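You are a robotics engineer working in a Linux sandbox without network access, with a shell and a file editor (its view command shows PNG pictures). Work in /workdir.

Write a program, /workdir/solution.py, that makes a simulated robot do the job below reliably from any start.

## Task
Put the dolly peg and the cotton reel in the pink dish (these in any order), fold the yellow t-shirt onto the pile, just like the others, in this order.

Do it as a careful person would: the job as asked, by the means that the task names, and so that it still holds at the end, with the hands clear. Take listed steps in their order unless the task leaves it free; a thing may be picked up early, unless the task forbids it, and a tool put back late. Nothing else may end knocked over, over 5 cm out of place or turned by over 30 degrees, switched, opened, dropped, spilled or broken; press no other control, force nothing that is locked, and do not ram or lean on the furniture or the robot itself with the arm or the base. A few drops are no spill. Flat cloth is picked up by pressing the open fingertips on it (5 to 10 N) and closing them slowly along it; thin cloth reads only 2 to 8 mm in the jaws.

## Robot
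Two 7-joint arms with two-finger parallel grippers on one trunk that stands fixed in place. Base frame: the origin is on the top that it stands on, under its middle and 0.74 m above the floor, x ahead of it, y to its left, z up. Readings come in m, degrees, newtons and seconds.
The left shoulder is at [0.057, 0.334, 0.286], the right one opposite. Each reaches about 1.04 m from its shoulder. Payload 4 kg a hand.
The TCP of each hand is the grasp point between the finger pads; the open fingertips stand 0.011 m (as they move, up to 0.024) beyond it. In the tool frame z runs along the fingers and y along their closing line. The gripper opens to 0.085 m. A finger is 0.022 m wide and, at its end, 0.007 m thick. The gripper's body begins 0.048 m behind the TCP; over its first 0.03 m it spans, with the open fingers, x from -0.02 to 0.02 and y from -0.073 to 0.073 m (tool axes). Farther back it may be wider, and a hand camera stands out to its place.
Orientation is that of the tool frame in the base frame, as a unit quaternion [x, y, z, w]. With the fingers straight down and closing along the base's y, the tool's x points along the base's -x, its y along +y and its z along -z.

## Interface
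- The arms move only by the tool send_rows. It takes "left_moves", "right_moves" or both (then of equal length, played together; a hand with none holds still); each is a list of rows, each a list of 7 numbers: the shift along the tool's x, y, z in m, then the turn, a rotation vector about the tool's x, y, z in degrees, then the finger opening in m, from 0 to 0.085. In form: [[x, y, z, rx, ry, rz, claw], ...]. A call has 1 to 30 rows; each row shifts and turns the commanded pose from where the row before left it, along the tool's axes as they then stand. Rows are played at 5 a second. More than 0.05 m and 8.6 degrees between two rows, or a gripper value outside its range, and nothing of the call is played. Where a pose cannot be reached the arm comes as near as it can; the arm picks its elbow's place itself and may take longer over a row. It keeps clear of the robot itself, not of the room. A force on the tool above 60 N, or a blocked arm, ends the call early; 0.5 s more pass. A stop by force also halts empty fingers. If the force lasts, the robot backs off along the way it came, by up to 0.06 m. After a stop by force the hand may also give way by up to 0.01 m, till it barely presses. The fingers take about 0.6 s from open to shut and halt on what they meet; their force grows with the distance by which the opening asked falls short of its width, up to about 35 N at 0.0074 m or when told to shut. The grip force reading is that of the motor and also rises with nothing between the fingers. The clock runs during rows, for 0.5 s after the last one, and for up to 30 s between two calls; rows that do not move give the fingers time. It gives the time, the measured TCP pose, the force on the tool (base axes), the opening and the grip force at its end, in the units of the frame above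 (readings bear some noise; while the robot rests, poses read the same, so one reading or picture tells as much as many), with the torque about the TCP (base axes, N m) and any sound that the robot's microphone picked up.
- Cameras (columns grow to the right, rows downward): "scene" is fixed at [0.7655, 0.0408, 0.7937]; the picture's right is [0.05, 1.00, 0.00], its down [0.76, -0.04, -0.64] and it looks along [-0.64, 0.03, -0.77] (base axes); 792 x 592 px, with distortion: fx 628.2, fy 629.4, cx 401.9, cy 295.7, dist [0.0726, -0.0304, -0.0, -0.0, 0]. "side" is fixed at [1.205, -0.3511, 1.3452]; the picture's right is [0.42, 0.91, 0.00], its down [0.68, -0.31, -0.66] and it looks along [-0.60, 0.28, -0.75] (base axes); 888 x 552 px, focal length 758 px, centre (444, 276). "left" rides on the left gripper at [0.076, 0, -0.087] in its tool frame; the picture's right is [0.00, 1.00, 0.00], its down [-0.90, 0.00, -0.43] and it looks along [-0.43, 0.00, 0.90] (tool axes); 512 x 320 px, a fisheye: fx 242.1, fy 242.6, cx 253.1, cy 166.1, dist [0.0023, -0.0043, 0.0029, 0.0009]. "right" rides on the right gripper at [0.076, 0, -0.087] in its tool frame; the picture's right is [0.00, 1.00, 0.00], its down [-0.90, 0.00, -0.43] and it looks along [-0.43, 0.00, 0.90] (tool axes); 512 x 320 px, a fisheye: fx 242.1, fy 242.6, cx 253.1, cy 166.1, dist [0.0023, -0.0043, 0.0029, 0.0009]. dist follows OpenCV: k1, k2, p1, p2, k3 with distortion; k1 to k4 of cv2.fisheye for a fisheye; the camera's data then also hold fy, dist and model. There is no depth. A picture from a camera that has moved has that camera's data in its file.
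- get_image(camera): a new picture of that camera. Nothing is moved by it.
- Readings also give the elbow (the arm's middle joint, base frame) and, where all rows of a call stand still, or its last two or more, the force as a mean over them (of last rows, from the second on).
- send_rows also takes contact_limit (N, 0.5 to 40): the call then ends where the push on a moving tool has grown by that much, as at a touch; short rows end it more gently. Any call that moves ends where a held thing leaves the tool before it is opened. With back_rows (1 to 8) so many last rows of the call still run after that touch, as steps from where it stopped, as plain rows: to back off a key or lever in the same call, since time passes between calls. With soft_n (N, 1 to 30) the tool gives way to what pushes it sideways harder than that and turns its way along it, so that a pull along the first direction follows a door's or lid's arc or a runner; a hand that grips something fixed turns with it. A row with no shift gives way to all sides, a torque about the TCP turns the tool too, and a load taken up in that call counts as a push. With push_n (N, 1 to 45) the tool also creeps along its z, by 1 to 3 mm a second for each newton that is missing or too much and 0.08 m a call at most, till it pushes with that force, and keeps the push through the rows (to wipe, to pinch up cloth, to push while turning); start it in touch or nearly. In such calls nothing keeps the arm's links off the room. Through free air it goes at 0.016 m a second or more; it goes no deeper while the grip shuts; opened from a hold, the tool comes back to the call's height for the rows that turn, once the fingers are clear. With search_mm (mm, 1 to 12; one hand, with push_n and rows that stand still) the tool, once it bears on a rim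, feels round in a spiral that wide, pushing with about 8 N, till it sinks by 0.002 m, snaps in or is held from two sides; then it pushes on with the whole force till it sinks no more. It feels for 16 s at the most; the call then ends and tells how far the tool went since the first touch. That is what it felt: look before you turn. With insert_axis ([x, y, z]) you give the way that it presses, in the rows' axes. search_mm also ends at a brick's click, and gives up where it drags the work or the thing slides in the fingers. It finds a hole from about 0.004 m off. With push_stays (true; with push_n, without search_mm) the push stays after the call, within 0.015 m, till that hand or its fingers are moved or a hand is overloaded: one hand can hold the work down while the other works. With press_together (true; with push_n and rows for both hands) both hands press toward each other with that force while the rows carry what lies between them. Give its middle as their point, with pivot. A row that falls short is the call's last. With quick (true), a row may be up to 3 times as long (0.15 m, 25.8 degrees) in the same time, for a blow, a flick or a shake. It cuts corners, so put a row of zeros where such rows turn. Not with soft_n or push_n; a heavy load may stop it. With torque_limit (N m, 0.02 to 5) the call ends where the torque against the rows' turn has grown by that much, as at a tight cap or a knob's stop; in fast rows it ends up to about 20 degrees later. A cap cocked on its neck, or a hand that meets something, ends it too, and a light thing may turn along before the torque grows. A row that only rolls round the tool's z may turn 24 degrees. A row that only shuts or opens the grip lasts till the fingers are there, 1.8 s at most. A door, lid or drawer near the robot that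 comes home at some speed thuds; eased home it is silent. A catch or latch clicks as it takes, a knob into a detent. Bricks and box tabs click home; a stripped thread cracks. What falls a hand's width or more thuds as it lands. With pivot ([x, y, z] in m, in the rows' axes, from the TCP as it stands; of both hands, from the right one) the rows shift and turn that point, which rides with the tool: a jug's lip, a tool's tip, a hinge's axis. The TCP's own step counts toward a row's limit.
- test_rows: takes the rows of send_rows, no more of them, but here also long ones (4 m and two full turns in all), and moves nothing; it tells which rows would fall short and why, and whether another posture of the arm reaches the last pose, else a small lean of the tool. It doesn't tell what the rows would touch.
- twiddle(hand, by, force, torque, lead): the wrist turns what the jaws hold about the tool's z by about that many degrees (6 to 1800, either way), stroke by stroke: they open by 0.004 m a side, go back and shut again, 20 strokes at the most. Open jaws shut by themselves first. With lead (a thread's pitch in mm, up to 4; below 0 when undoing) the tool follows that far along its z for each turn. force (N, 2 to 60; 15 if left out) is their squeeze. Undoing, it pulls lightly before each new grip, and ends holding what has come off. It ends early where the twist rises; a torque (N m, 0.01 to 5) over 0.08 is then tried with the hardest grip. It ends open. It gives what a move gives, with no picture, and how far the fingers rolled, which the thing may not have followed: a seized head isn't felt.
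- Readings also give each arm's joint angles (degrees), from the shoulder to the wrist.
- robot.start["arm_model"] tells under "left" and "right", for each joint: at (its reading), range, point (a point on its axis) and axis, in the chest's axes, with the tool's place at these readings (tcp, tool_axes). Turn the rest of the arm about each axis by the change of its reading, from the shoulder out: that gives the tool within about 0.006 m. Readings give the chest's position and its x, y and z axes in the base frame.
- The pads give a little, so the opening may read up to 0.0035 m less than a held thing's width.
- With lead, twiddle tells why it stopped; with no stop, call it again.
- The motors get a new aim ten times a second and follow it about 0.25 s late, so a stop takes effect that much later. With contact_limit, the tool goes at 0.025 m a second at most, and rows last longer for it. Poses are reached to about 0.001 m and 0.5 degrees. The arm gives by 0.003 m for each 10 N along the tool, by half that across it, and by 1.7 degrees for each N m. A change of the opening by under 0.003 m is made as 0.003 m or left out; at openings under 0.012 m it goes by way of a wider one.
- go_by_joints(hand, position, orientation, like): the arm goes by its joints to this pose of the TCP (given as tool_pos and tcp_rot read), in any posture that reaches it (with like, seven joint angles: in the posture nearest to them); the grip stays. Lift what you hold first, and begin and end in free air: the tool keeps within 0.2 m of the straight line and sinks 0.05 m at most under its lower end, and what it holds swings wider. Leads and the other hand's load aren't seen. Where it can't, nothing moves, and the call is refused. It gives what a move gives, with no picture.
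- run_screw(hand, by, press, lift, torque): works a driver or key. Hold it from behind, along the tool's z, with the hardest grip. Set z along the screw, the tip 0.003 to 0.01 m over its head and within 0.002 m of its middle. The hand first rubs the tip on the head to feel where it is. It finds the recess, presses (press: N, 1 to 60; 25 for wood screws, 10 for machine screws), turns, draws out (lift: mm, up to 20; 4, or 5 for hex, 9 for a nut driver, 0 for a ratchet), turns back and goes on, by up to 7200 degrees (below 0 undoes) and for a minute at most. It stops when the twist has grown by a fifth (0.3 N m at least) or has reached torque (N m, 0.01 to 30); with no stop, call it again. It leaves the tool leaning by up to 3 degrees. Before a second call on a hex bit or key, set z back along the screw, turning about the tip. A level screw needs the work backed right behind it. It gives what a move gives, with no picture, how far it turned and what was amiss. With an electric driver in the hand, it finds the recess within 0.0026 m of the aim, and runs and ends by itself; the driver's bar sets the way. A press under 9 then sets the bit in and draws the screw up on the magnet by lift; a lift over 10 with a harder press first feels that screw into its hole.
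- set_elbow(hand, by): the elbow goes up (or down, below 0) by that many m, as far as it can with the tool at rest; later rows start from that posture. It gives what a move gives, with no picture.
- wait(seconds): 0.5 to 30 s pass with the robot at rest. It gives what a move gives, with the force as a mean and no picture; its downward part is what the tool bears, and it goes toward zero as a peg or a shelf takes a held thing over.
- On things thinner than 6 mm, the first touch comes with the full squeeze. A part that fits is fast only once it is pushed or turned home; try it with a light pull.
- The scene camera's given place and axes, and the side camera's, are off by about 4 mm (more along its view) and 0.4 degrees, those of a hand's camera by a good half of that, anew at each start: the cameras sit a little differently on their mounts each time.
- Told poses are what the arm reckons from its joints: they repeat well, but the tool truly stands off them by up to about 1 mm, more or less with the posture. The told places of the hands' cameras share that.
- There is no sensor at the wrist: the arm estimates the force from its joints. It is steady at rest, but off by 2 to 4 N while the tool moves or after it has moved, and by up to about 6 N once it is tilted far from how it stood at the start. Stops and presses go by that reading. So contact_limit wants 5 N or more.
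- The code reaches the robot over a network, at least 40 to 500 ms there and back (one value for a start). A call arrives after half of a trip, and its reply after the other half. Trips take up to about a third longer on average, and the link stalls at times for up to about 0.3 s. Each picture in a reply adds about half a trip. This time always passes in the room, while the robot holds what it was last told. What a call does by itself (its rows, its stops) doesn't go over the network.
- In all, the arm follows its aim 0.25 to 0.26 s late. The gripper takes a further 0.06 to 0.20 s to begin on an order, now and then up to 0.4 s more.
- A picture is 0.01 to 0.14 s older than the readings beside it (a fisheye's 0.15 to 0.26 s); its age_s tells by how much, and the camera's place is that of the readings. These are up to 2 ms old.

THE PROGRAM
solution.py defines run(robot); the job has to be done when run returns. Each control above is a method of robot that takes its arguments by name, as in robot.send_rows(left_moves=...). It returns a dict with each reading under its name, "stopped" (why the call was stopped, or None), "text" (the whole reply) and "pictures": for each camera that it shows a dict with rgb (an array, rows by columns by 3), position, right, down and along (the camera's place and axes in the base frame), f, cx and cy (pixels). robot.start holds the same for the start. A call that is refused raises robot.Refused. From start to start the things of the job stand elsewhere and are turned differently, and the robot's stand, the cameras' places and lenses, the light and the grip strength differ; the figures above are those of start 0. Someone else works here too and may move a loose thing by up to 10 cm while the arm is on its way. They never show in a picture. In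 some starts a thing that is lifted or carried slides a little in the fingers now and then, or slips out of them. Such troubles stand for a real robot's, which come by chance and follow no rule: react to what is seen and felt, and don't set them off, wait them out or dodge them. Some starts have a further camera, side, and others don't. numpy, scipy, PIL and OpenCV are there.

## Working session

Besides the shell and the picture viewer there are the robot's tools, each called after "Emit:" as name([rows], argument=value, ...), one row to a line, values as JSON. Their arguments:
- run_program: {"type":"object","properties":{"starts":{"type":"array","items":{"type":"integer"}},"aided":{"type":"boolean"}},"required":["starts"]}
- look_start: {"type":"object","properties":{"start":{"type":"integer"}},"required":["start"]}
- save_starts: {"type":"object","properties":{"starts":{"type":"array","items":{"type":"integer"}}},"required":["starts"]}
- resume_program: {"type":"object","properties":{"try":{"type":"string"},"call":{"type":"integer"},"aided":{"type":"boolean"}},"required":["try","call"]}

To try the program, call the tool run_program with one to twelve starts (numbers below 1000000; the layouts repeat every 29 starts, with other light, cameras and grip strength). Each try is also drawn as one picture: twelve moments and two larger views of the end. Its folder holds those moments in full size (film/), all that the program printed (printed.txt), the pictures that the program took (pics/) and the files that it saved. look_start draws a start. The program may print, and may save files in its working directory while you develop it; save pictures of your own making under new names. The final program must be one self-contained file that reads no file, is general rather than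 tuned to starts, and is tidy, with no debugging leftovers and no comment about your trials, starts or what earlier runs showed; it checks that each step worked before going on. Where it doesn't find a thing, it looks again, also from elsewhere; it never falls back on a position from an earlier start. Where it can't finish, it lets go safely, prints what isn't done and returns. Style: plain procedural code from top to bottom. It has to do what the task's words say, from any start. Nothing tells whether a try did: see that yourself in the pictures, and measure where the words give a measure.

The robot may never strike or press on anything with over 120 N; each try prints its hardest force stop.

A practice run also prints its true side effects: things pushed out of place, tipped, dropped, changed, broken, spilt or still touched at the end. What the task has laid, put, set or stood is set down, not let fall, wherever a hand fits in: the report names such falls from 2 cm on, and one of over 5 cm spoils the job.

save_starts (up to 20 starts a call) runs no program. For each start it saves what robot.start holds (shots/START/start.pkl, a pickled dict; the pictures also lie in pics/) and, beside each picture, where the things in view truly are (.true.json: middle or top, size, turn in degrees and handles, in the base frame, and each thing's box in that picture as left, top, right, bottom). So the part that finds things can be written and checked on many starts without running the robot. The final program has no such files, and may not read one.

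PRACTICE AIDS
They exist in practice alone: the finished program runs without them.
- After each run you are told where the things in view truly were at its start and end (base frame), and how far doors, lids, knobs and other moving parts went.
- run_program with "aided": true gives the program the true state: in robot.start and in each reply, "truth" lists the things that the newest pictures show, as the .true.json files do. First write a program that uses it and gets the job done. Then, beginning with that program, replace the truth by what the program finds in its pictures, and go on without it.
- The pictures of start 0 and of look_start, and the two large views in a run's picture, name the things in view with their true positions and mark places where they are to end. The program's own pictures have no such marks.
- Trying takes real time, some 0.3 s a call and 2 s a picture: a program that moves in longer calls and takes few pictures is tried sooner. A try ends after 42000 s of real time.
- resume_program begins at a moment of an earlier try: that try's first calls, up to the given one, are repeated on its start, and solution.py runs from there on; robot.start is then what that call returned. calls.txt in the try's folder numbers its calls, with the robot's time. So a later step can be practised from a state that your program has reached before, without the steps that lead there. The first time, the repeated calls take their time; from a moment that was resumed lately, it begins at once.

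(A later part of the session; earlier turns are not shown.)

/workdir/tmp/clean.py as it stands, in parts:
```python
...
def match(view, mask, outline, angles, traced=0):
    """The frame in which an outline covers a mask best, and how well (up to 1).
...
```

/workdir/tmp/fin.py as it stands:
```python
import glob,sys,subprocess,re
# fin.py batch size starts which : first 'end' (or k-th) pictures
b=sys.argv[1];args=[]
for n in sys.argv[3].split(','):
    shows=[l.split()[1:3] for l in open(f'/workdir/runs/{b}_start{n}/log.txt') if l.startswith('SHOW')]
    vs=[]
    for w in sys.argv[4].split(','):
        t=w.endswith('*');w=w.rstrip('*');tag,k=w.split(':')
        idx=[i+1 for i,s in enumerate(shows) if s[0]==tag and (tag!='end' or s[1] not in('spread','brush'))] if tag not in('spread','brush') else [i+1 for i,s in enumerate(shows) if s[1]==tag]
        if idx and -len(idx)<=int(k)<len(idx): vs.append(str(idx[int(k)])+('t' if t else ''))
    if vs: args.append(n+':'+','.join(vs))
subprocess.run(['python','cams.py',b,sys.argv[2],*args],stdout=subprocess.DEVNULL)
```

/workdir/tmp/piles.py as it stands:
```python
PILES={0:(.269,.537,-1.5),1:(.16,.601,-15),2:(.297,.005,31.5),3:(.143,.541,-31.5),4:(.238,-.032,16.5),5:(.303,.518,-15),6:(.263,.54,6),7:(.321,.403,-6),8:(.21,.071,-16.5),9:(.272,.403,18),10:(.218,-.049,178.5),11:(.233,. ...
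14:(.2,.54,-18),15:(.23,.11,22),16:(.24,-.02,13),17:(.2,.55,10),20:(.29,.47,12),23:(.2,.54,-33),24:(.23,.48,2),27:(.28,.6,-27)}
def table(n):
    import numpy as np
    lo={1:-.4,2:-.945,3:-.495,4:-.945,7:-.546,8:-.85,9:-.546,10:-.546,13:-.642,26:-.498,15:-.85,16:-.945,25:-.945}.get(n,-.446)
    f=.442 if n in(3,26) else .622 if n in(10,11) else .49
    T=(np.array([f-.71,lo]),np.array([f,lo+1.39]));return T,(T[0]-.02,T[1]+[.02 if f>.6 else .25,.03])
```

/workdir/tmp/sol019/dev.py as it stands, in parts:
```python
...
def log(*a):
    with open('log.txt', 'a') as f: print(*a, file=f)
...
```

```bash
cd /workdir/tmp; cat kin.py; cat ld.py; cat xf.py
```

```text
from ld import *
from piles import *
import time
globals().update({k:G[k] for k in 'place unit strain HANDS OTHER SIDE rest_pose plan'.split()})
V=G['V'];V.update(eval(os.environ.get('V','{}')))
what=sys.argv[1].split(',');ns=[int(a) for a in sys.argv[2].split(',')] if len(sys.argv)>2 else sorted(PILES)
pp=G['plan_pair'];out=[]
def spy(*a,**k):
    t=time.time();b=pp(*a,**k);tr=plan({h:[(p,None) for p in w] for h,w in b[2].items()},b[1])
    c=np.array([[strain(h,tr[h][k,:6],tr[OTHER[h]][k,:6])[0] for h in HANDS] for k in range(len(tr['left']))]);k=c.max(1).argmax()
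    d=lambda p:'%4.0f|%3.0f %3.0f'%tuple(np.degrees(p[3:6]))
    out.append('%.1f L%.1f R%.1f @%d/%d take l(%s) r(%s) end l(%s) r(%s) %.1fs'%(b[0],*c.max(0),k,len(c),d(b[1]['left']),d(b[1]['right']),d(tr['left'][-1]),d(tr['right'][-1]),time.time()-t))
    if os.environ.get('D'):
        for k in range(len(c)): print(k,c[k].round(1),tr['left'][k,:3],d(tr['left'][k]),tr['right'][k,:3],d(tr['right'][k]))
    raise StopIteration
G['plan_pair']=spy
def grid(w,l): return np.mgrid[-w/2:w/2:.002,-l/2:l/2:.002].reshape(2,-1).T
for n in ns:
    x,y,a=PILES[n];now['table'],now['room']=table(n);now['pile']=(np.array([x,y]),np.radians(a));G['choose_work_place']();now['grip']={h:0 for h in HANDS}
    for h in HANDS: now[h]=rest_pose(h)
    if os.environ.get('REV'): now['hands']=now['hands'][::-1]
    near=SIDE[now['hands'][0]];wx,wy=now['work'];fr=(np.array([wx,wy+near*.21]),-near*np.pi/2);sx=min(now['table'][1][0]-.17,.33)
    for w in what:
      try:
        if w=='lay': G['lay_flat'](None,fr,place(fr,np.array([(.228,.09),(.137,.407)])*[-near,1]),True)
        if w=='diag':
            f2=(np.array([wx+.17,wy+near*.14]),fr[1]-near*.87);G['lay_flat'](None,f2,place(f2,np.array([(.228,.09),(.125,.38)])*[-near,1]),True)
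        if w=='tee':
            f2=(np.array([max(wx-.09,.15),wy]),0);G['lay_flat'](None,f2,place(f2,np.array([(.2,.02),(.14,.305)])*[-near*(-1 if os.environ.get('IN') else 1),1]),True)
        if w=='far': G['fold_far_side'](None,fr,place(fr,np.array([(.228,.09),(.137,.407)])*[-near,1]),0)
        if w=='half':
            now['shirt']=(np.array([sx,wy]),fr[1]);G['look_at_folded']=lambda *a:(place(now['shirt'],grid(.18,.415)),np.array([.18,.415]));G['fold_in_half'](None)
        if w=='put':
            c=abs(wy+near*.21);pull=max(c-.335,min(max(c-V['aside'],0),.22+abs(abs(wy)-.36)*0 if abs(wy)>.2 else 1));now['shirt']=(np.array([sx,wy+near*(.1-pull)]),fr[1]);G['look_at_folded']=lambda *a:(place(now['shirt'],grid(.18,.215)),np.array([.18,.215]));G['put_on_pile'](None)
      except StopIteration: print(n,(x,y,a),now['work'],w,out[-1])

if 'push' in what:
  def mv(*a,**k): raise StopIteration
  G['move']=mv;L=[];G['log']=lambda *a:L.append(a)
  for n in ns:
    x,y,a=PILES[n];now['table'],now['room']=table(n);now['pile']=(np.array([x,y]),np.radians(a));now['dish']=(np.array([9,9.]),0)
    for h in HANDS: now[h]=rest_pose(h)
    r=[]
    for axis in (0,1):
      for sign in (-1,1):
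        try: G['push_in'](None,grid(.184,.2)+np.eye(2)[axis]*sign*.03,axis,sign)
        except StopIteration: pass
        r.append('%s %4.1f lean %2.0f'%(L[-1][3][0],L[-1][-1],np.degrees(np.linalg.norm(L[-1][4][4:]))))
    print(n,(x,y,a),' | '.join(r))
import json,glob,cv2,numpy as np,os,sys
G={};exec(compile(open('/workdir/tmp/clean.py').read(),'/workdir/tmp/clean.py','exec'),G);now=G['now']
G['log']=lambda *a:None;G['show']=lambda *a,**k:None;G['robot0']=lambda:None
src=open('/workdir/sol/dev.py').read();exec([l for l in src.split('\n') if l.startswith('V = ')][0],G)
np.set_printoptions(precision=3,suppress=True,linewidth=200)
def states(d):
    """(call number, state, picture-loader) for the hand pictures of a run"""
    out=[]
    pics=sorted(glob.glob(d+'/pics/*.png'))
    for f in sorted(glob.glob(d+'/state_*.json')):
        out.append((int(f[-8:-5]),json.load(open(f))))
    return out,pics
from ld import *
import re,ast
rot=G['rotation'];unit=G['unit']
for r in sys.argv[1:]:
    d='/workdir/runs/'+r;L=open(d+'/log.txt').read().split('\n');print('==',r)
    take=None;on=False;n=0
    for i,l in enumerate(L):
        m=re.match(r'(\d+) t=',l)
        if m: n=int(m[1])
        if l.startswith('spots'): on=True;print(l);k=i
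        if on and l.startswith('pair'):
            v=[np.array(x.split(),float) for x in re.findall(r'\[([^\]]*)\]',l)];h=re.findall(r'left|right',l);take={h[0]:v[0],h[1]:v[2]};last={h[0]:v[1],h[1]:v[3]}
            c0=take['left'][:2]-take['right'][:2];c0/=np.linalg.norm(c0)
            print('  take lean cross',{h:round(float(take[h][4:]@c0),2) for h in take})
        if l.startswith('SHOW folded'): T0=ast.literal_eval(l[l.index('{'):])
        if on and l.startswith('SHOW') and l.split()[1] in('lifted','over','down','end'):
            t=l.split()[1];T=ast.literal_eval(l[l.index('{'):])
            if t!='end':
                P={h:np.array(p) for h,p in json.load(open(d+'/state_%03d.json'%n))['poses'].items()}
            c=P['left'][:2]-P['right'][:2];span=np.linalg.norm(c);c/=span;mid=(P['left'][:3]+P['right'][:3])/2;a=np.array([c[1],-c[0]])
            if t=='lifted': m0=(take['left'][:2]+take['right'][:2])/2;print('  before: centre %.3f neck %.3f'%((np.array(T0['centre'][:2])-m0)@c0,(np.array(T0['neck'][:2])-m0)@c0))
            hinge={h:(rot(P[h])*rot(take[h]).inv()).apply([0,0,-1])[0] for h in P}
            print(f'  {t:6s} span {span:.3f} centre cross %.3f along %.3f z %.3f| neck %.3f %.3f %.3f| lean cross'%((np.array(T['centre'][:2])-mid[:2])@c,(np.array(T['centre'][:2])-mid[:2])@a,T['centre'][2]-mid[2],(np.array(T['neck'][:2])-mid[:2])@c,(np.array(T['neck'][:2])-mid[:2])@a,T['neck'][2]-mid[2]),{h:round(float(P[h][4:]@c),2) for h in P},'along',{h:round(float(P[h][4:]@a),2) for h in P},'hinge',{h:round(float(hinge[h][:2]@c),2) for h in P})
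        if l.startswith('END'): print(l);on=False
```

```bash
cd /workdir/tmp; python xf.py 019_start32 019_start60 019_start37 019_start43 2>&1 | cut -c1-250; grep -n "^pair" ../runs/019_start32/log.txt | sed -n 1,12p | cut -c1-220; python fin.py 019 400 32,60 'lifted:0,over:0,end:0'
```

```text
== 019_start32
spots [-0.067 -0.073  0.073 -0.072] 0.18254670925201608 0.2045435443076935
  take lean cross {'right': -0.44, 'left': -0.39}
  before: centre 0.001 neck 0.001
  lifted span 0.141 centre cross 0.002 along -0.035 z -0.047| neck 0.006 0.019 0.018| lean cross {'left': -0.29, 'right': -0.0} along {'left': 0.06, 'right': -0.03} hinge {'left': 0.09, 'right': 0.53}
  over   span 0.140 centre cross 0.010 along -0.001 z -0.072| neck -0.000 0.016 0.020| lean cross {'left': 0.04, 'right': 0.74} along {'left': -0.0, 'right': -0.2} hinge {'left': 0.38, 'right': 0.99}
  down   span 0.141 centre cross 0.002 along 0.058 z -0.008| neck 0.007 0.019 0.016| lean cross {'left': -0.18, 'right': -0.02} along {'left': 0.11, 'right': -0.88} hinge {'left': 0.2, 'right': 0.65}
  end    span 0.141 centre cross -0.002 along 0.048 z -0.010| neck 0.018 -0.047 -0.016| lean cross {'left': -0.18, 'right': -0.02} along {'left': 0.11, 'right': -0.88} hinge {'left': 0.2, 'right': 0.65}
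END [ 0.005  0.018  0.026 -0.006] -22.472629547119183
== 019_start60
spots [-0.07  -0.075  0.068 -0.078] 0.18345066825945872 0.2105546270907345
  take lean cross {'right': -0.42, 'left': -0.45}
  before: centre -0.001 neck -0.000
  lifted span 0.139 centre cross 0.011 along -0.046 z -0.041| neck 0.003 0.031 -0.010| lean cross {'left': -0.14, 'right': -0.34} along {'left': 0.11, 'right': -0.84} hinge {'left': 0.41, 'right': 0.15}
  over   span 0.139 centre cross 0.023 along -0.003 z -0.072| neck -0.000 0.019 0.020| lean cross {'left': -0.09, 'right': 0.36} along {'left': -0.1, 'right': 0.13} hinge {'left': 0.45, 'right': 0.78}
  down   span 0.140 centre cross 0.023 along 0.063 z -0.005| neck 0.004 0.011 0.025| lean cross {'left': -0.22, 'right': 0.15} along {'left': -0.2, 'right': -0.01} hinge {'left': 0.34, 'right': 0.66}
  end    span 0.140 centre cross -0.007 along 0.023 z -0.008| neck -0.016 -0.077 -0.019| lean cross {'left': -0.22, 'right': 0.15} along {'left': -0.2, 'right': -0.01} hinge {'left': 0.34, 'right': 0.66}
END [-0.005  0.034  0.025 -0.045] -4.934728622436527
== 019_start37
spots [-0.061 -0.087  0.063 -0.088] 0.16170112651614443 0.22049835934818224
  take lean cross {'right': -0.29, 'left': -0.51}
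  before: centre -0.001 neck -0.002
  lifted span 0.123 centre cross 0.006 along -0.053 z -0.047| neck 0.002 0.020 0.010| lean cross {'left': -0.4, 'right': -0.28} along {'left': 0.4, 'right': -0.47} hinge {'left': 0.19, 'right': 0.06}
  over   span 0.124 centre cross 0.021 along -0.012 z -0.075| neck -0.001 0.012 0.016| lean cross {'left': -0.06, 'right': 0.51} along {'left': -0.01, 'right': 0.14} hinge {'left': 0.47, 'right': 0.78}
  down   span 0.125 centre cross 0.020 along 0.067 z -0.007| neck 0.002 0.011 0.019| lean cross {'left': -0.26, 'right': 0.21} along {'left': -0.22, 'right': -0.07} hinge {'left': 0.31, 'right': 0.6}
  end    span 0.125 centre cross 0.020 along 0.066 z -0.007| neck 0.005 -0.038 -0.020| lean cross {'left': -0.26, 'right': 0.21} along {'left': -0.22, 'right': -0.07} hinge {'left': 0.31, 'right': 0.6}
END [ 0.007  0.001 -0.007 -0.005] -2.5559539794921653
== 019_start43
spots [-0.072 -0.069  0.074 -0.079] 0.1840004175901413 0.21200045943260196
  take lean cross {'right': 0.57, 'left': 0.46}
  before: centre -0.007 neck 0.011
  lifted span 0.145 centre cross -0.008 along -0.042 z -0.047| neck 0.006 0.028 0.002| lean cross {'left': 0.13, 'right': 0.33} along {'left': -0.08, 'right': 0.17} hinge {'left': -0.35, 'right': -0.26}
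  over   span 0.146 centre cross -0.008 along -0.004 z -0.083| neck 0.006 0.021 0.009| lean cross {'left': 0.03, 'right': 0.75} along {'left': -0.0, 'right': -0.31} hinge {'left': -0.5, 'right': 0.19}
  down   span 0.147 centre cross -0.017 along 0.065 z -0.005| neck 0.004 0.014 0.007| lean cross {'left': 0.11, 'right': 0.51} along {'left': -0.13, 'right': -0.66} hinge {'left': -0.45, 'right': -0.08}
  end    span 0.147 centre cross -0.016 along 0.062 z -0.005| neck 0.004 -0.038 -0.016| lean cross {'left': 0.11, 'right': 0.51} along {'left': -0.13, 'right': -0.66} hinge {'left': -0.45, 'right': -0.08}
END [ 0.005 -0.012  0.013 -0.003] -1.6539459228515794
270:pair 0.35 right [ 0.411  0.085  0.008 -1.012  0.     0.   ] -> [ 0.234 -0.105  0.018 -1.571] left [ 0.15   0.239  0.008 -1.012 -0.259  0.414] -> [ 0.145  0.22   0.018 -1.571]
308:pair 0.24 right [ 0.41  -0.025  0.008 -1.529  0.     0.   ] -> [ 0.234 -0.105  0.018 -1.571] left [ 0.281  0.246  0.008 -1.529 -0.012  0.279] -> [ 0.145  0.22   0.018 -1.571]
345:pair 0.09 right [ 0.41  -0.075  0.008 -1.555  0.     0.   ] -> [ 0.252 -0.097  0.018 -1.555] left [ 0.34   0.205  0.008  1.587 -0.     0.   ] -> [0.331 0.224 0.018 1.587]
371:pair 0.42 right [0.193 0.221 0.01  0.538 0.24  0.143] -> [ 0.197 -0.085  0.024  0.132] left [ 0.333  0.215  0.01   0.015 -0.07  -0.001] -> [ 0.337 -0.075  0.024  0.015]
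426:pair 1.09 right [ 0.192 -0.109  0.012 -0.625 -0.461  0.555] -> [0.065 0.507 0.062 1.021] left [ 0.332 -0.105  0.012  0.492 -0.393 -0.006] -> [0.139 0.625 0.062 1.021]
735:pair 0.76 left [ 0.176  0.222  0.008 -0.052 -0.418  0.022] -> [ 0.234  0.145  0.018 -1.571] right [ 0.419  0.176  0.008 -0.052 -0.139  0.007] -> [ 0.145 -0.18   0.018 -1.571]
912:pair 0.55 left [ 0.166  0.225  0.008 -0.052 -0.488  0.026] -> [ 0.234  0.145  0.018 -1.571] right [ 0.418  0.154  0.008 -0.052 -0.139  0.007] -> [ 0.145 -0.18   0.018 -1.571]
```

View /workdir/tmp/o.png

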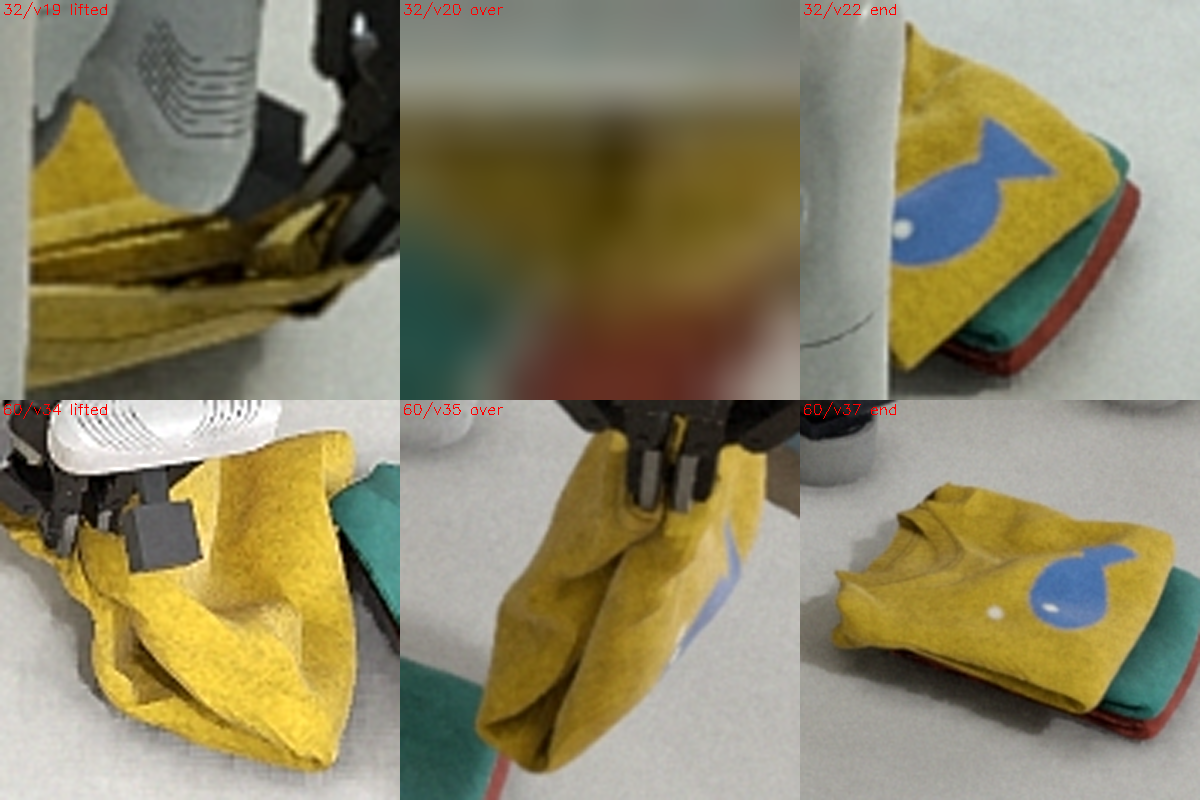

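```bash
cd /workdir/tmp; cat ov.sh; for s in 32 30; do echo == $s; awk '/^[0-9]+ t=/{split($2,a,"=");if(a[2]>0)t=a[2]} /^SHOW|^LOOK|^AGAIN|^END/{print t, $1,$2,$3,$4,$5,$6,$7,$8,$9}' ../runs/019_start$s/log.txt | sed 's/{.*//' | tr '\n' ';' | cut -c1-2500; echo; done; python - <<'E'
import glob,cv2,numpy as np
ims=[]
for s,k in ((32,22),(30,0)):
    fs=sorted(glob.glob(f'/workdir/runs/019_start{s}/v*_top.png'))
    i=[j for j,f in enumerate(fs) if '_end_' in f][0]
    for f in fs[i:i+14]:
        im=cv2.resize(cv2.imread(f),(230,230));cv2.putText(im,f'{s}/'+f.split('/')[-1][:3],(2,12),0,.45,(0,0,255),1);ims.append(im)
while len(ims)%7: ims.append(np.zeros_like(ims[0]))
cv2.imwrite('o.png',np.vstack([np.hstack(ims[i:i+7]) for i in range(0,len(ims),7)]))
E
```

```text
b=$1; shift
for s in "$@"; do echo "== $s"; awk '/^[0-9]+ t=/{split($2,a,"=");if(a[2]>0)t=a[2];split($3,r,"=");real=r[2]} /^SHOW (trail|tee|near|folded|lifted|end|side)|^LOOK|^AGAIN|^END|^grips|^PUSH|^NEAT|^shift/{z="";if($2=="end"){match($0,/top_z.: [0-9.]+/);z=" z"substr($0,RSTART+8,RLENGTH-8)};sub(/\{.centre.*/,"");sub(/^SHOW /,"");if($1=="grips")$0="LAY";if($1=="LOOK")$0=$1" "$3" up"$5" L"$7" ex"$9;if($1=="PUSH")$0="PUSH "$2" "$3" "$4" c"substr($NF,1,4);if($1=="shift")$0="lean "substr($2,1,5);if($1=="side"&&$3<0.53)next;if($1=="END"){sub(/\.[0-9]+$/,"")};printf "%s%s@%d | ",$0,z,t}END{print "real",real}' /workdir/runs/${b}_start$s/log.txt; done
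== 32
202.0 SHOW trail 0.272 ;229.4 SHOW trail 0.379 ;255.7 SHOW side 1 0.51 0.01 0.282 ;255.7 SHOW side -1 0.35 1.00 0.269 ;255.7 SHOW tee 0.81 ;273.4 SHOW trail 0.352 ;294.6 SHOW side 1 0.43 0.93 0.333 ;294.6 SHOW side -1 0.71 0.10 0.303 ;320.0 SHOW laid ;322.9 SHOW down ;330.7 SHOW near 0.82 0.394 ;330.7 LOOK whole 0.82/0.89 up 1 L 0.394 excess -0.012;352.9 SHOW laid ;355.7 SHOW down ;365.4 SHOW near 0.91 0.420 ;365.4 LOOK whole 0.91/0.88 up 0 L 0.420 excess -0.018;379.5 SHOW down ;386.3 SHOW folded 0.170 0.411 1.00 ;400.7 SHOW down ;428.4 SHOW folded 0.183 0.205 0.97 ;444.2 SHOW lifted 0 1822 ;449.9 SHOW over ;453.9 SHOW down ;466.7 SHOW end 0.189 0.196 0.96 ;466.7 END [ 0.005 0.018 0.026 -0.006] -22.472629547119183  ;466.7 AGAIN        ;509.4 SHOW trail 0.346 ;537.3 SHOW side 1 0.47 1.00 0.301 ;537.3 SHOW side -1 0.47 0.94 0.304 ;554.4 SHOW trail 0.323 ;575.9 SHOW side 1 0.39 0.98 0.292 ;575.9 SHOW side -1 0.46 1.00 0.298 ;575.9 SHOW tee 0.82 ;596.6 SHOW trail 0.323 ;622.1 SHOW side 1 0.40 0.90 0.282 ;622.1 SHOW side -1 0.41 0.81 0.282 ;622.1 SHOW tee 0.94 ;648.6 SHOW laid ;651.7 SHOW down ;665.9 AGAIN        ;708.7 SHOW trail 0.347 ;731.4 SHOW side 1 0.40 0.81 0.280 ;731.4 SHOW side -1 0.43 0.68 0.281 ;731.4 SHOW tee 0.93 ;778.5 SHOW trail 0.355 ;801.0 SHOW side 1 0.48 0.10 0.224 ;801.0 SHOW side -1 0.51 1.00 0.251 ;821.1 SHOW trail 0.315 ;844.1 SHOW side 1 0.49 1.00 0.307 ;844.1 SHOW side -1 0.45 1.00 0.282 ;864.6 SHOW trail 0.223 ;890.1 SHOW trail 0.276 ;913.3 SHOW trail 0.273 ;935.5 SHOW side 1 0.47 0.10 0.234 ;935.5 SHOW side -1 0.49 0.30 0.234 ;954.4 SHOW trail 0.254 ;

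== 30
157.3 SHOW trail 0.185 ;180.9 SHOW trail 0.338 ;202.5 SHOW side 1 0.74 0.07 0.285 ;229.6 SHOW laid ;232.8 SHOW down ;240.7 SHOW near 0.73 0.372 ;240.7 LOOK whole 0.73/0.89 up 0 L 0.372 excess 0.003;268.4 SHOW laid ;271.5 SHOW down ;278.7 SHOW near 0.93 0.408 ;278.7 LOOK whole 0.93/0.88 up 1 L 0.408 excess -0.001;301.6 SHOW laid ;304.9 SHOW down ;311.5 SHOW near 0.92 0.416 ;311.5 LOOK whole 0.92/0.87 up 0 L 0.416 excess -0.007;326.7 SHOW down ;335.4 SHOW folded 0.190 0.409 0.92 ;351.1 SHOW down ;377.4 SHOW folded 0.174 0.216 0.98 ;397.8 SHOW lifted 0 1740 ;406.6 SHOW over ;410.6 SHOW down ;435.0 SHOW end 0.185 0.213 0.96 ;435.0 END [-0.015 -0.012 0.031 0.014] -5.820907592773454   ;435.0 AGAIN        ;477.6 SHOW trail 0.086 ;513.9 SHOW trail 0.070 ;541.7 SHOW trail 0.150 ;566.5 SHOW trail 0.311 ;589.0 SHOW side 1 0.42 0.97 0.343 ;589.0 SHOW side -1 0.78 0.03 0.273 ;612.4 SHOW laid ;615.5 SHOW down ;623.5 SHOW near 0.75 0.372 ;623.5 LOOK whole 0.75/0.89 up 1 L 0.372 excess -0.014;650.5 SHOW laid ;654.4 SHOW down ;661.0 SHOW near 0.80 0.394 ;661.0 LOOK whole 0.80/0.88 up 0 L 0.394 excess 0.016;682.9 SHOW laid ;686.2 SHOW down ;694.4 SHOW near 0.88 0.408 ;694.4 LOOK whole 0.88/0.87 up 1 L 0.408 excess 0.002;717.9 SHOW laid ;721.1 SHOW down ;729.0 SHOW near 0.80 0.392 ;729.0 SHOW side 1 0.45 1.00 0.236 ;729.0 SHOW tee 0.78 ;755.6 SHOW trail 0.291 ;782.9 SHOW trail 0.322 ;807.5 SHOW side 1 0.54 0.78 0.292 ;807.5 SHOW side -1 0.54 0.78 0.278 ;807.5 SHOW tee 0.86 ;835.0 SHOW laid ;838.1 SHOW down ;844.4 SHOW near 0.74 0.385 ;844.4 LOOK whole 0.74/0.86 up 0 L 0.385 excess -0.061;870.9 SHOW laid ;874.8 SHOW down ;882.0 SHOW near 0.83 0.394 ;882.0 LOOK whole 0.83/0.85 up 0 L 0.394 excess 0.005;
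```

View /workdir/tmp/o.png

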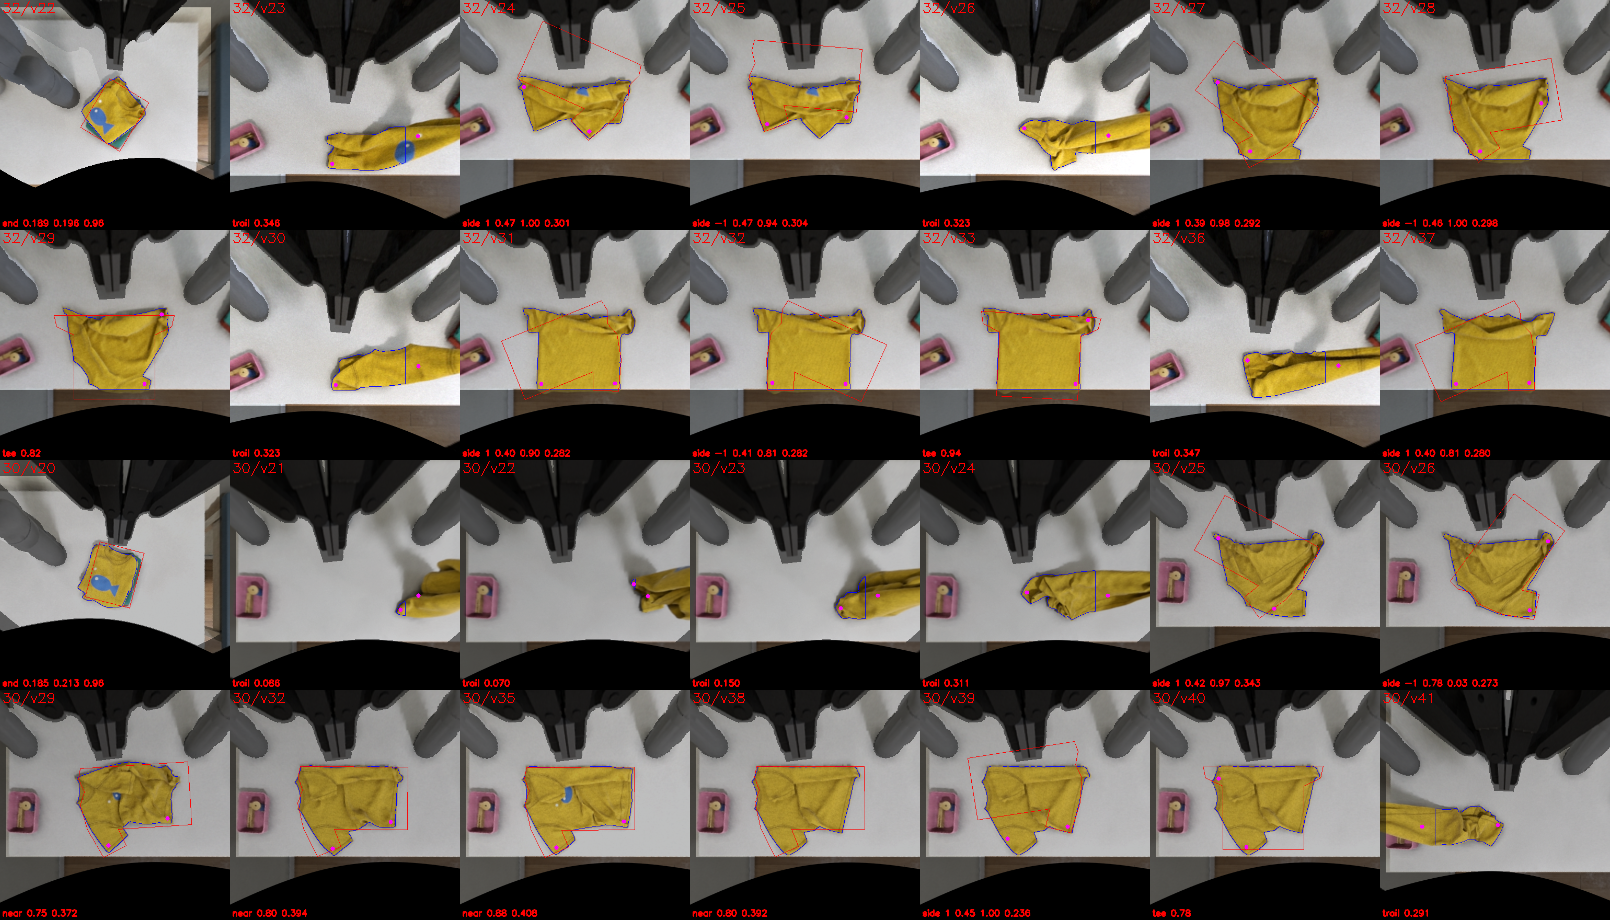

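```bash
cd /workdir/runs; sed -n 735,790p 019_start32/log.txt | cut -c1-190 | sed 's/{.centre.*//' | grep -v "show/"; sed -n 912,930p 019_start32/log.txt | cut -c1-150; cd ../tmp; python cams.py 019 400 32:34,35,40 >/dev/null; ls ../runs/019_start32/v3[3-9]* ../runs/019_start32/v4[0-2]* | xargs -n1 basename | tr '\n' ' '
```

```text
pair 0.76 left [ 0.176  0.222  0.008 -0.052 -0.418  0.022] -> [ 0.234  0.145  0.018 -1.571] right [ 0.419  0.176  0.008 -0.052 -0.139  0.007] -> [ 0.145 -0.18   0.018 -1.571]
grips [0.204 0.085 0.115 0.41 ] goal (array([0.21, 0.23]), -1.5707963267948966) spots [0.176 0.222 0.419 0.176]
263 t=627.5 real=10520 press_and_shut/pinch/lay_flat {'left_moves': 15, 'right_moves': 15}
      l [0.1846, 0.2208, 0.0336] F[0.1, 1.2, 1.3] o0.04 g0.1 q[34, 36, 13, 139, -30, 33, 10]
      r [0.4266, 0.1754, 0.0319] F[-0.8, 1.7, -2.5] o0.04 g0.0 q[51, 62, 1, 56, -8, 67, -51]
      # hardest press of base, trunk or arm so far: 36 N
      # stops so far: 1
264 t=635.5 real=10773 press_and_shut/pinch/lay_flat {'left_moves': 4, 'right_moves': 4, 'push_n': 8}
      l [0.1806, 0.2205, 0.0281] F[0.2, -0.9, 10.7] o0.0045 g8.2 q[34, 36, 12, 140, -31, 31, 11]
      r [0.4275, 0.1763, 0.0267] F[0.1, 0.0, 8.2] o0.0032 g9.9 q[51, 62, 1, 56, -8, 66, -51]
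      # hardest press of base, trunk or arm so far: 36 N
      # stops so far: 1
265 t=642.5 real=10974 carry/lay_flat/spread {'left_moves': 30, 'right_moves': 30}
      l [0.2794, 0.1428, 0.4412] F[-0.3, -6.8, -0.4] o0.0029 g3.5 q[82, -8, 36, 88, 4, 96, 44]
      r [0.2768, -0.1802, 0.3506] F[0.2, 7.9, -0.1] o0.0032 g9.6 q[58, -9, 19, 106, 3, 80, -130]
      # hardest press of base, trunk or arm so far: 36 N
      # stops so far: 1
266 t=644.9 real=11031 carry/lay_flat/spread {'left_moves': 9, 'right_moves': 9}
      l [0.5398, 0.147, 0.3227] F[-0.5, -4.0, -0.1] o0.0029 g3.2 q[47, 32, 51, 69, -26, 88, 90]
      r [0.5395, -0.1802, 0.2347] F[-1.3, 6.2, 1.3] o0.0032 g9.4 q[37, 31, 32, 83, -17, 70, -93]
      # hardest press of base, trunk or arm so far: 36 N
      # stops so far: 1
267 t=648.6 real=11123 carry/lay_flat/spread {'left_moves': 15, 'right_moves': 15}
      l [0.0187, 0.1329, 0.0412] F[-0.2, -3.2, -0.2] o0.0029 g4.3 q[72, 38, 3, 136, -38, 38, 58]
      r [0.1042, -0.1772, 0.0388] F[0.6, 6.0, -1.0] o0.0032 g9.7 q[67, 35, 12, 138, -25, 35, -121]
      # hardest press of base, trunk or arm so far: 36 N
      # stops so far: 1
SHOW laid 
269 t=651.7 real=11208 carry/lay_down/lay_flat {'left_moves': 10, 'right_moves': 10}
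      l [0.2339, 0.1443, 0.0407] F[-1.5, -5.0, 1.1] o0.0029 g3.5 q[60, 30, 16, 136, -18, 23, 61]
      r [0.1522, -0.1727, 0.0407] F[1.2, 6.2, 0.0] o0.0032 g9.1 q[69, 34, 18, 136, -19, 34, -124]
      # hardest press of base, trunk or arm so far: 36 N
      # stops so far: 1
SHOW down 
271 t=653.6 real=11262 let_go/lay_down/lay_flat {'left_moves': 1, 'right_moves': 1}
      l [0.2343, 0.1445, 0.0405] F[-0.6, 0.7, -0.5] o0.0294 g0.1 q[60, 30, 16, 136, -18, 23, 61]
      r [0.1516, -0.172, 0.0403] F[0.3, 2.1, -0.5] o0.0304 g0.1 q[69, 34, 18, 136, -20, 34, -124]
      # hardest press of base, trunk or arm so far: 36 N
      # stops so far: 1
272 t=655.2 real=11298 let_go/lay_down/lay_flat {'left_moves': 4, 'right_moves': 4}
      l [0.2612, 0.1435, 0.1495] F[-0.5, -0.3, -0.3] o0.0294 g0.0 q[65, 14, 24, 125, -5, 48, 52]
      r [0.1858, -0.1625, 0.149] F[1.5, 1.7, -1.9] o0.0304 g0.0 q[72, 19, 26, 125, -8, 60, -131]
      # hardest press of base, trunk or arm so far: 36 N
      # stops so far: 1
273 t=658.6 real=11400 travel/look_over/fold_sides {'left_moves': 13, 'right_moves': 13}
      l [0.2994, 0.021, 0.4229] F[-0.4, -0.3, -0.6] o0.0016 g28.5 q[79, 12, 36, 74, -7, 97, -48]
      r [0.4599, -0.34, 0.3836] F[-0.3, 2.0, -0.8] o0.0 g20.6 q[25, 13, 35, 80, -7, 90, 5]
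      # hardest press of base, trunk or arm so far: 36 N
      # stops so far: 1
274 t=660.4 real=11443 stand_up/travel/look_over/fold_sides {'hand': 'left'}
      l [0.2985, 0.0219, 0.4232] F[0.6, 0.1, -0.2] o0.0016 g28.8 q[66, 10, 19, 74, -4, 96, -52]
      # hardest press of base, trunk or arm so far: 36 N
      # stops so far: 1
275 t=662.4 real=11486 stand_up/travel/look_over/fold_sides {'hand': 'right'}
pair 0.55 left [ 0.166  0.225  0.008 -0.052 -0.488  0.026] -> [ 0.234  0.145  0.018 -1.571] right [ 0.418  0.154  0.008 -0.052 -0.139  0.007] -> [ 0.1
grips [0.204 0.085 0.115 0.41 ] goal (array([0.21, 0.23]), -1.5707963267948966) spots [0.166 0.225 0.418 0.154]
310 t=736.7 real=12661 press_and_shut/pinch/lay_flat {'left_moves': 15, 'right_moves': 15}
      l [0.1765, 0.2228, 0.0336] F[-0.9, -0.1, 0.9] o0.04 g0.0 q[18, 38, -6, 137, -12, 32, -9]
      r [0.4205, 0.1554, 0.0331] F[-1.9, 1.2, -1.3] o0.04 g0.1 q[51, 59, 3, 62, -10, 64, -48]
      # hardest press of base, trunk or arm so far: 36 N
      # stops so far: 1
311 t=744.1 real=12850 press_and_shut/pinch/lay_flat {'left_moves': 4, 'right_moves': 4, 'push_n': 8}
      l [0.1728, 0.2221, 0.0283] F[-1.9, -0.4, 8.2] o0.0038 g9.0 q[19, 39, -6, 138, -12, 31, -9]
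      r [0.4207, 0.1565, 0.0269] F[-1.7, -1.4, 8.2] o0.0035 g10.7 q[51, 59, 3, 63, -10, 63, -48]
      # hardest press of base, trunk or arm so far: 36 N
      # stops so far: 1
312 t=748.2 real=12947 carry/lay_flat/spread {'left_moves': 30, 'right_moves': 30}
      l [0.3536, 0.148, 0.5805] F[0.1, 0.2, 0.2] o0.0006 g0.1 q[37, -2, 0, 60, 7, 105, 55]
      r [0.3637, -0.183, 0.4899] F[-1.9, 0.9, -0.8] o0.0032 g10.4 q[49, 3, 28, 70, -4, 105, -112]
      STOP stopped in row 17 (left hand): the held thing left the tool; the commanded pose is now the measured one
      # hardest press of base, trunk or arm so far: 36 N
      # stops so far: 1
      # stopped in row 17 (left hand): the held thing left the tool; the commanded pose is now the measured one
v33_tee_top.png v34_laid_cam.png v35_down_cam.png v36_trail_cam.png v36_trail_top.png v37_side_cam.png v37_side_top.png v38_side_top.png v39_tee_top.png v40_trail_cam.png v40_trail_top.png v41_side_cam.png v41_side_top.png v42_side_top.png 
```

```bash
cd /workdir/runs; python - <<'E'
import glob,re
for d in sorted(glob.glob('01[789]_start*')):
    out=[];t=0;pend=None
    for l in open(d+'/log.txt'):
        m=re.match(r'\d+ t=([\d.]+)',l)
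        if m and float(m[1])>0: t=float(m[1])
        w=l.split()
        if l.startswith('SHOW trail'): out.append('t')
        elif l.startswith('SHOW tee') and float(w[2])>=0.85: out.append('T')
        elif l.startswith('SHOW near'): out.append('%d'%round(100*float(w[2])))
        elif l.startswith('LOOK'): out[-1]+=('u' if w[4]=='1' else 'd')+'(%+.0f)'%(1000*float(w[8]))
        elif l.startswith('SHOW folded') and float(w[3])>0.3: out.append('[S %s %s]@%d'%(w[2][2:],w[4][2:],t))
        elif l.startswith('AGAIN'): out.append('||')
    print(d[1:3],d[9:].ljust(3),' '.join(out).replace('t t','tt').replace('t t','tt'))
E
```

```text
17 1   
18 0   tt 84d(+7) [S 176 92]@290 || tt 62 t ||
18 10  tttttttttttttttt
18 11  
18 16  tttt 77d(-4) 81u(-2) 94d(-11) [S 168 92]@446
18 18  ttttttttt 59 t 86d(+4) [S 178 93]@605
18 20  tt 79d(+5) 79u(+2) 91d(+4) [S 174 98]@386
18 21  tt T 64 64 68d(-25) 86d(-20) [S 163 97]@419
18 23  tt 79d(+13) 91u(-3) 91d(+1) [S 184 97]@388 || || || ||
18 24  tt 73d(+11) 91u(-8) 92d(+0) [S 175 95]@338
18 25  tttt T 60 91d(-29) [S 165 99]@409
18 27  ttttttttt T 86d(-38) 94u(+2) 92d(-4) [S 167 98]@638
18 28  ttttt 71d(-2) 85u(-4) 91d(+9) [S 168 95]@465
19 30  tt 73d(+3) 93u(-1) 92d(-7) [S 190 92]@335 || tttt 75u(-14) 80d(+16) 88u(+2) 80 tt T 74d(-61) 83d(+5)
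19 303 tt 76d(+8) 69u(-34) 83d(-2) 74u(-32) 83d(+4) 80u(-6) 87d(+0) [S 152 94]@500
19 32  ttt 82u(-12) 91d(-18) [S 170 00]@386 || ttt T || t T tttttt
19 33  tt 61 tt T 83d(-10) 93u(-19) 93d(-21) [S 184 00]@537
19 37  tttttttttt T 63 89u(-22) 91d(-25) 86u(-1) 86d(-10) [S 162 97]@797
19 39  tt T 80d(+1) 87u(+2) 75d(-29) 80u(-55) 82d(-18) 80u(-18) 84d(-20) 78u(-33) 85d(-7) [S 154 98]@548
19 40  ttt T T T T T T T T T T T T T T T T T T T ||
19 43  tt 80d(-7) 86u(-16) 92d(-20) [S 182 97]@344
19 44  ttttttttttttttt T
19 51  tt 72 t 73u(-10) 85d(-49) 89u(+12) 91d(+7) [S 180 97]@434
19 55  tt 68d(-11) t 71u(-8) 73d(-10) 87u(-29) 87d(-19) [S 160 96]@539
19 60  tttttttttt T 72u(-46) 71d(-49) 87u(-5) 91d(-18) [S 180 00]@700
```

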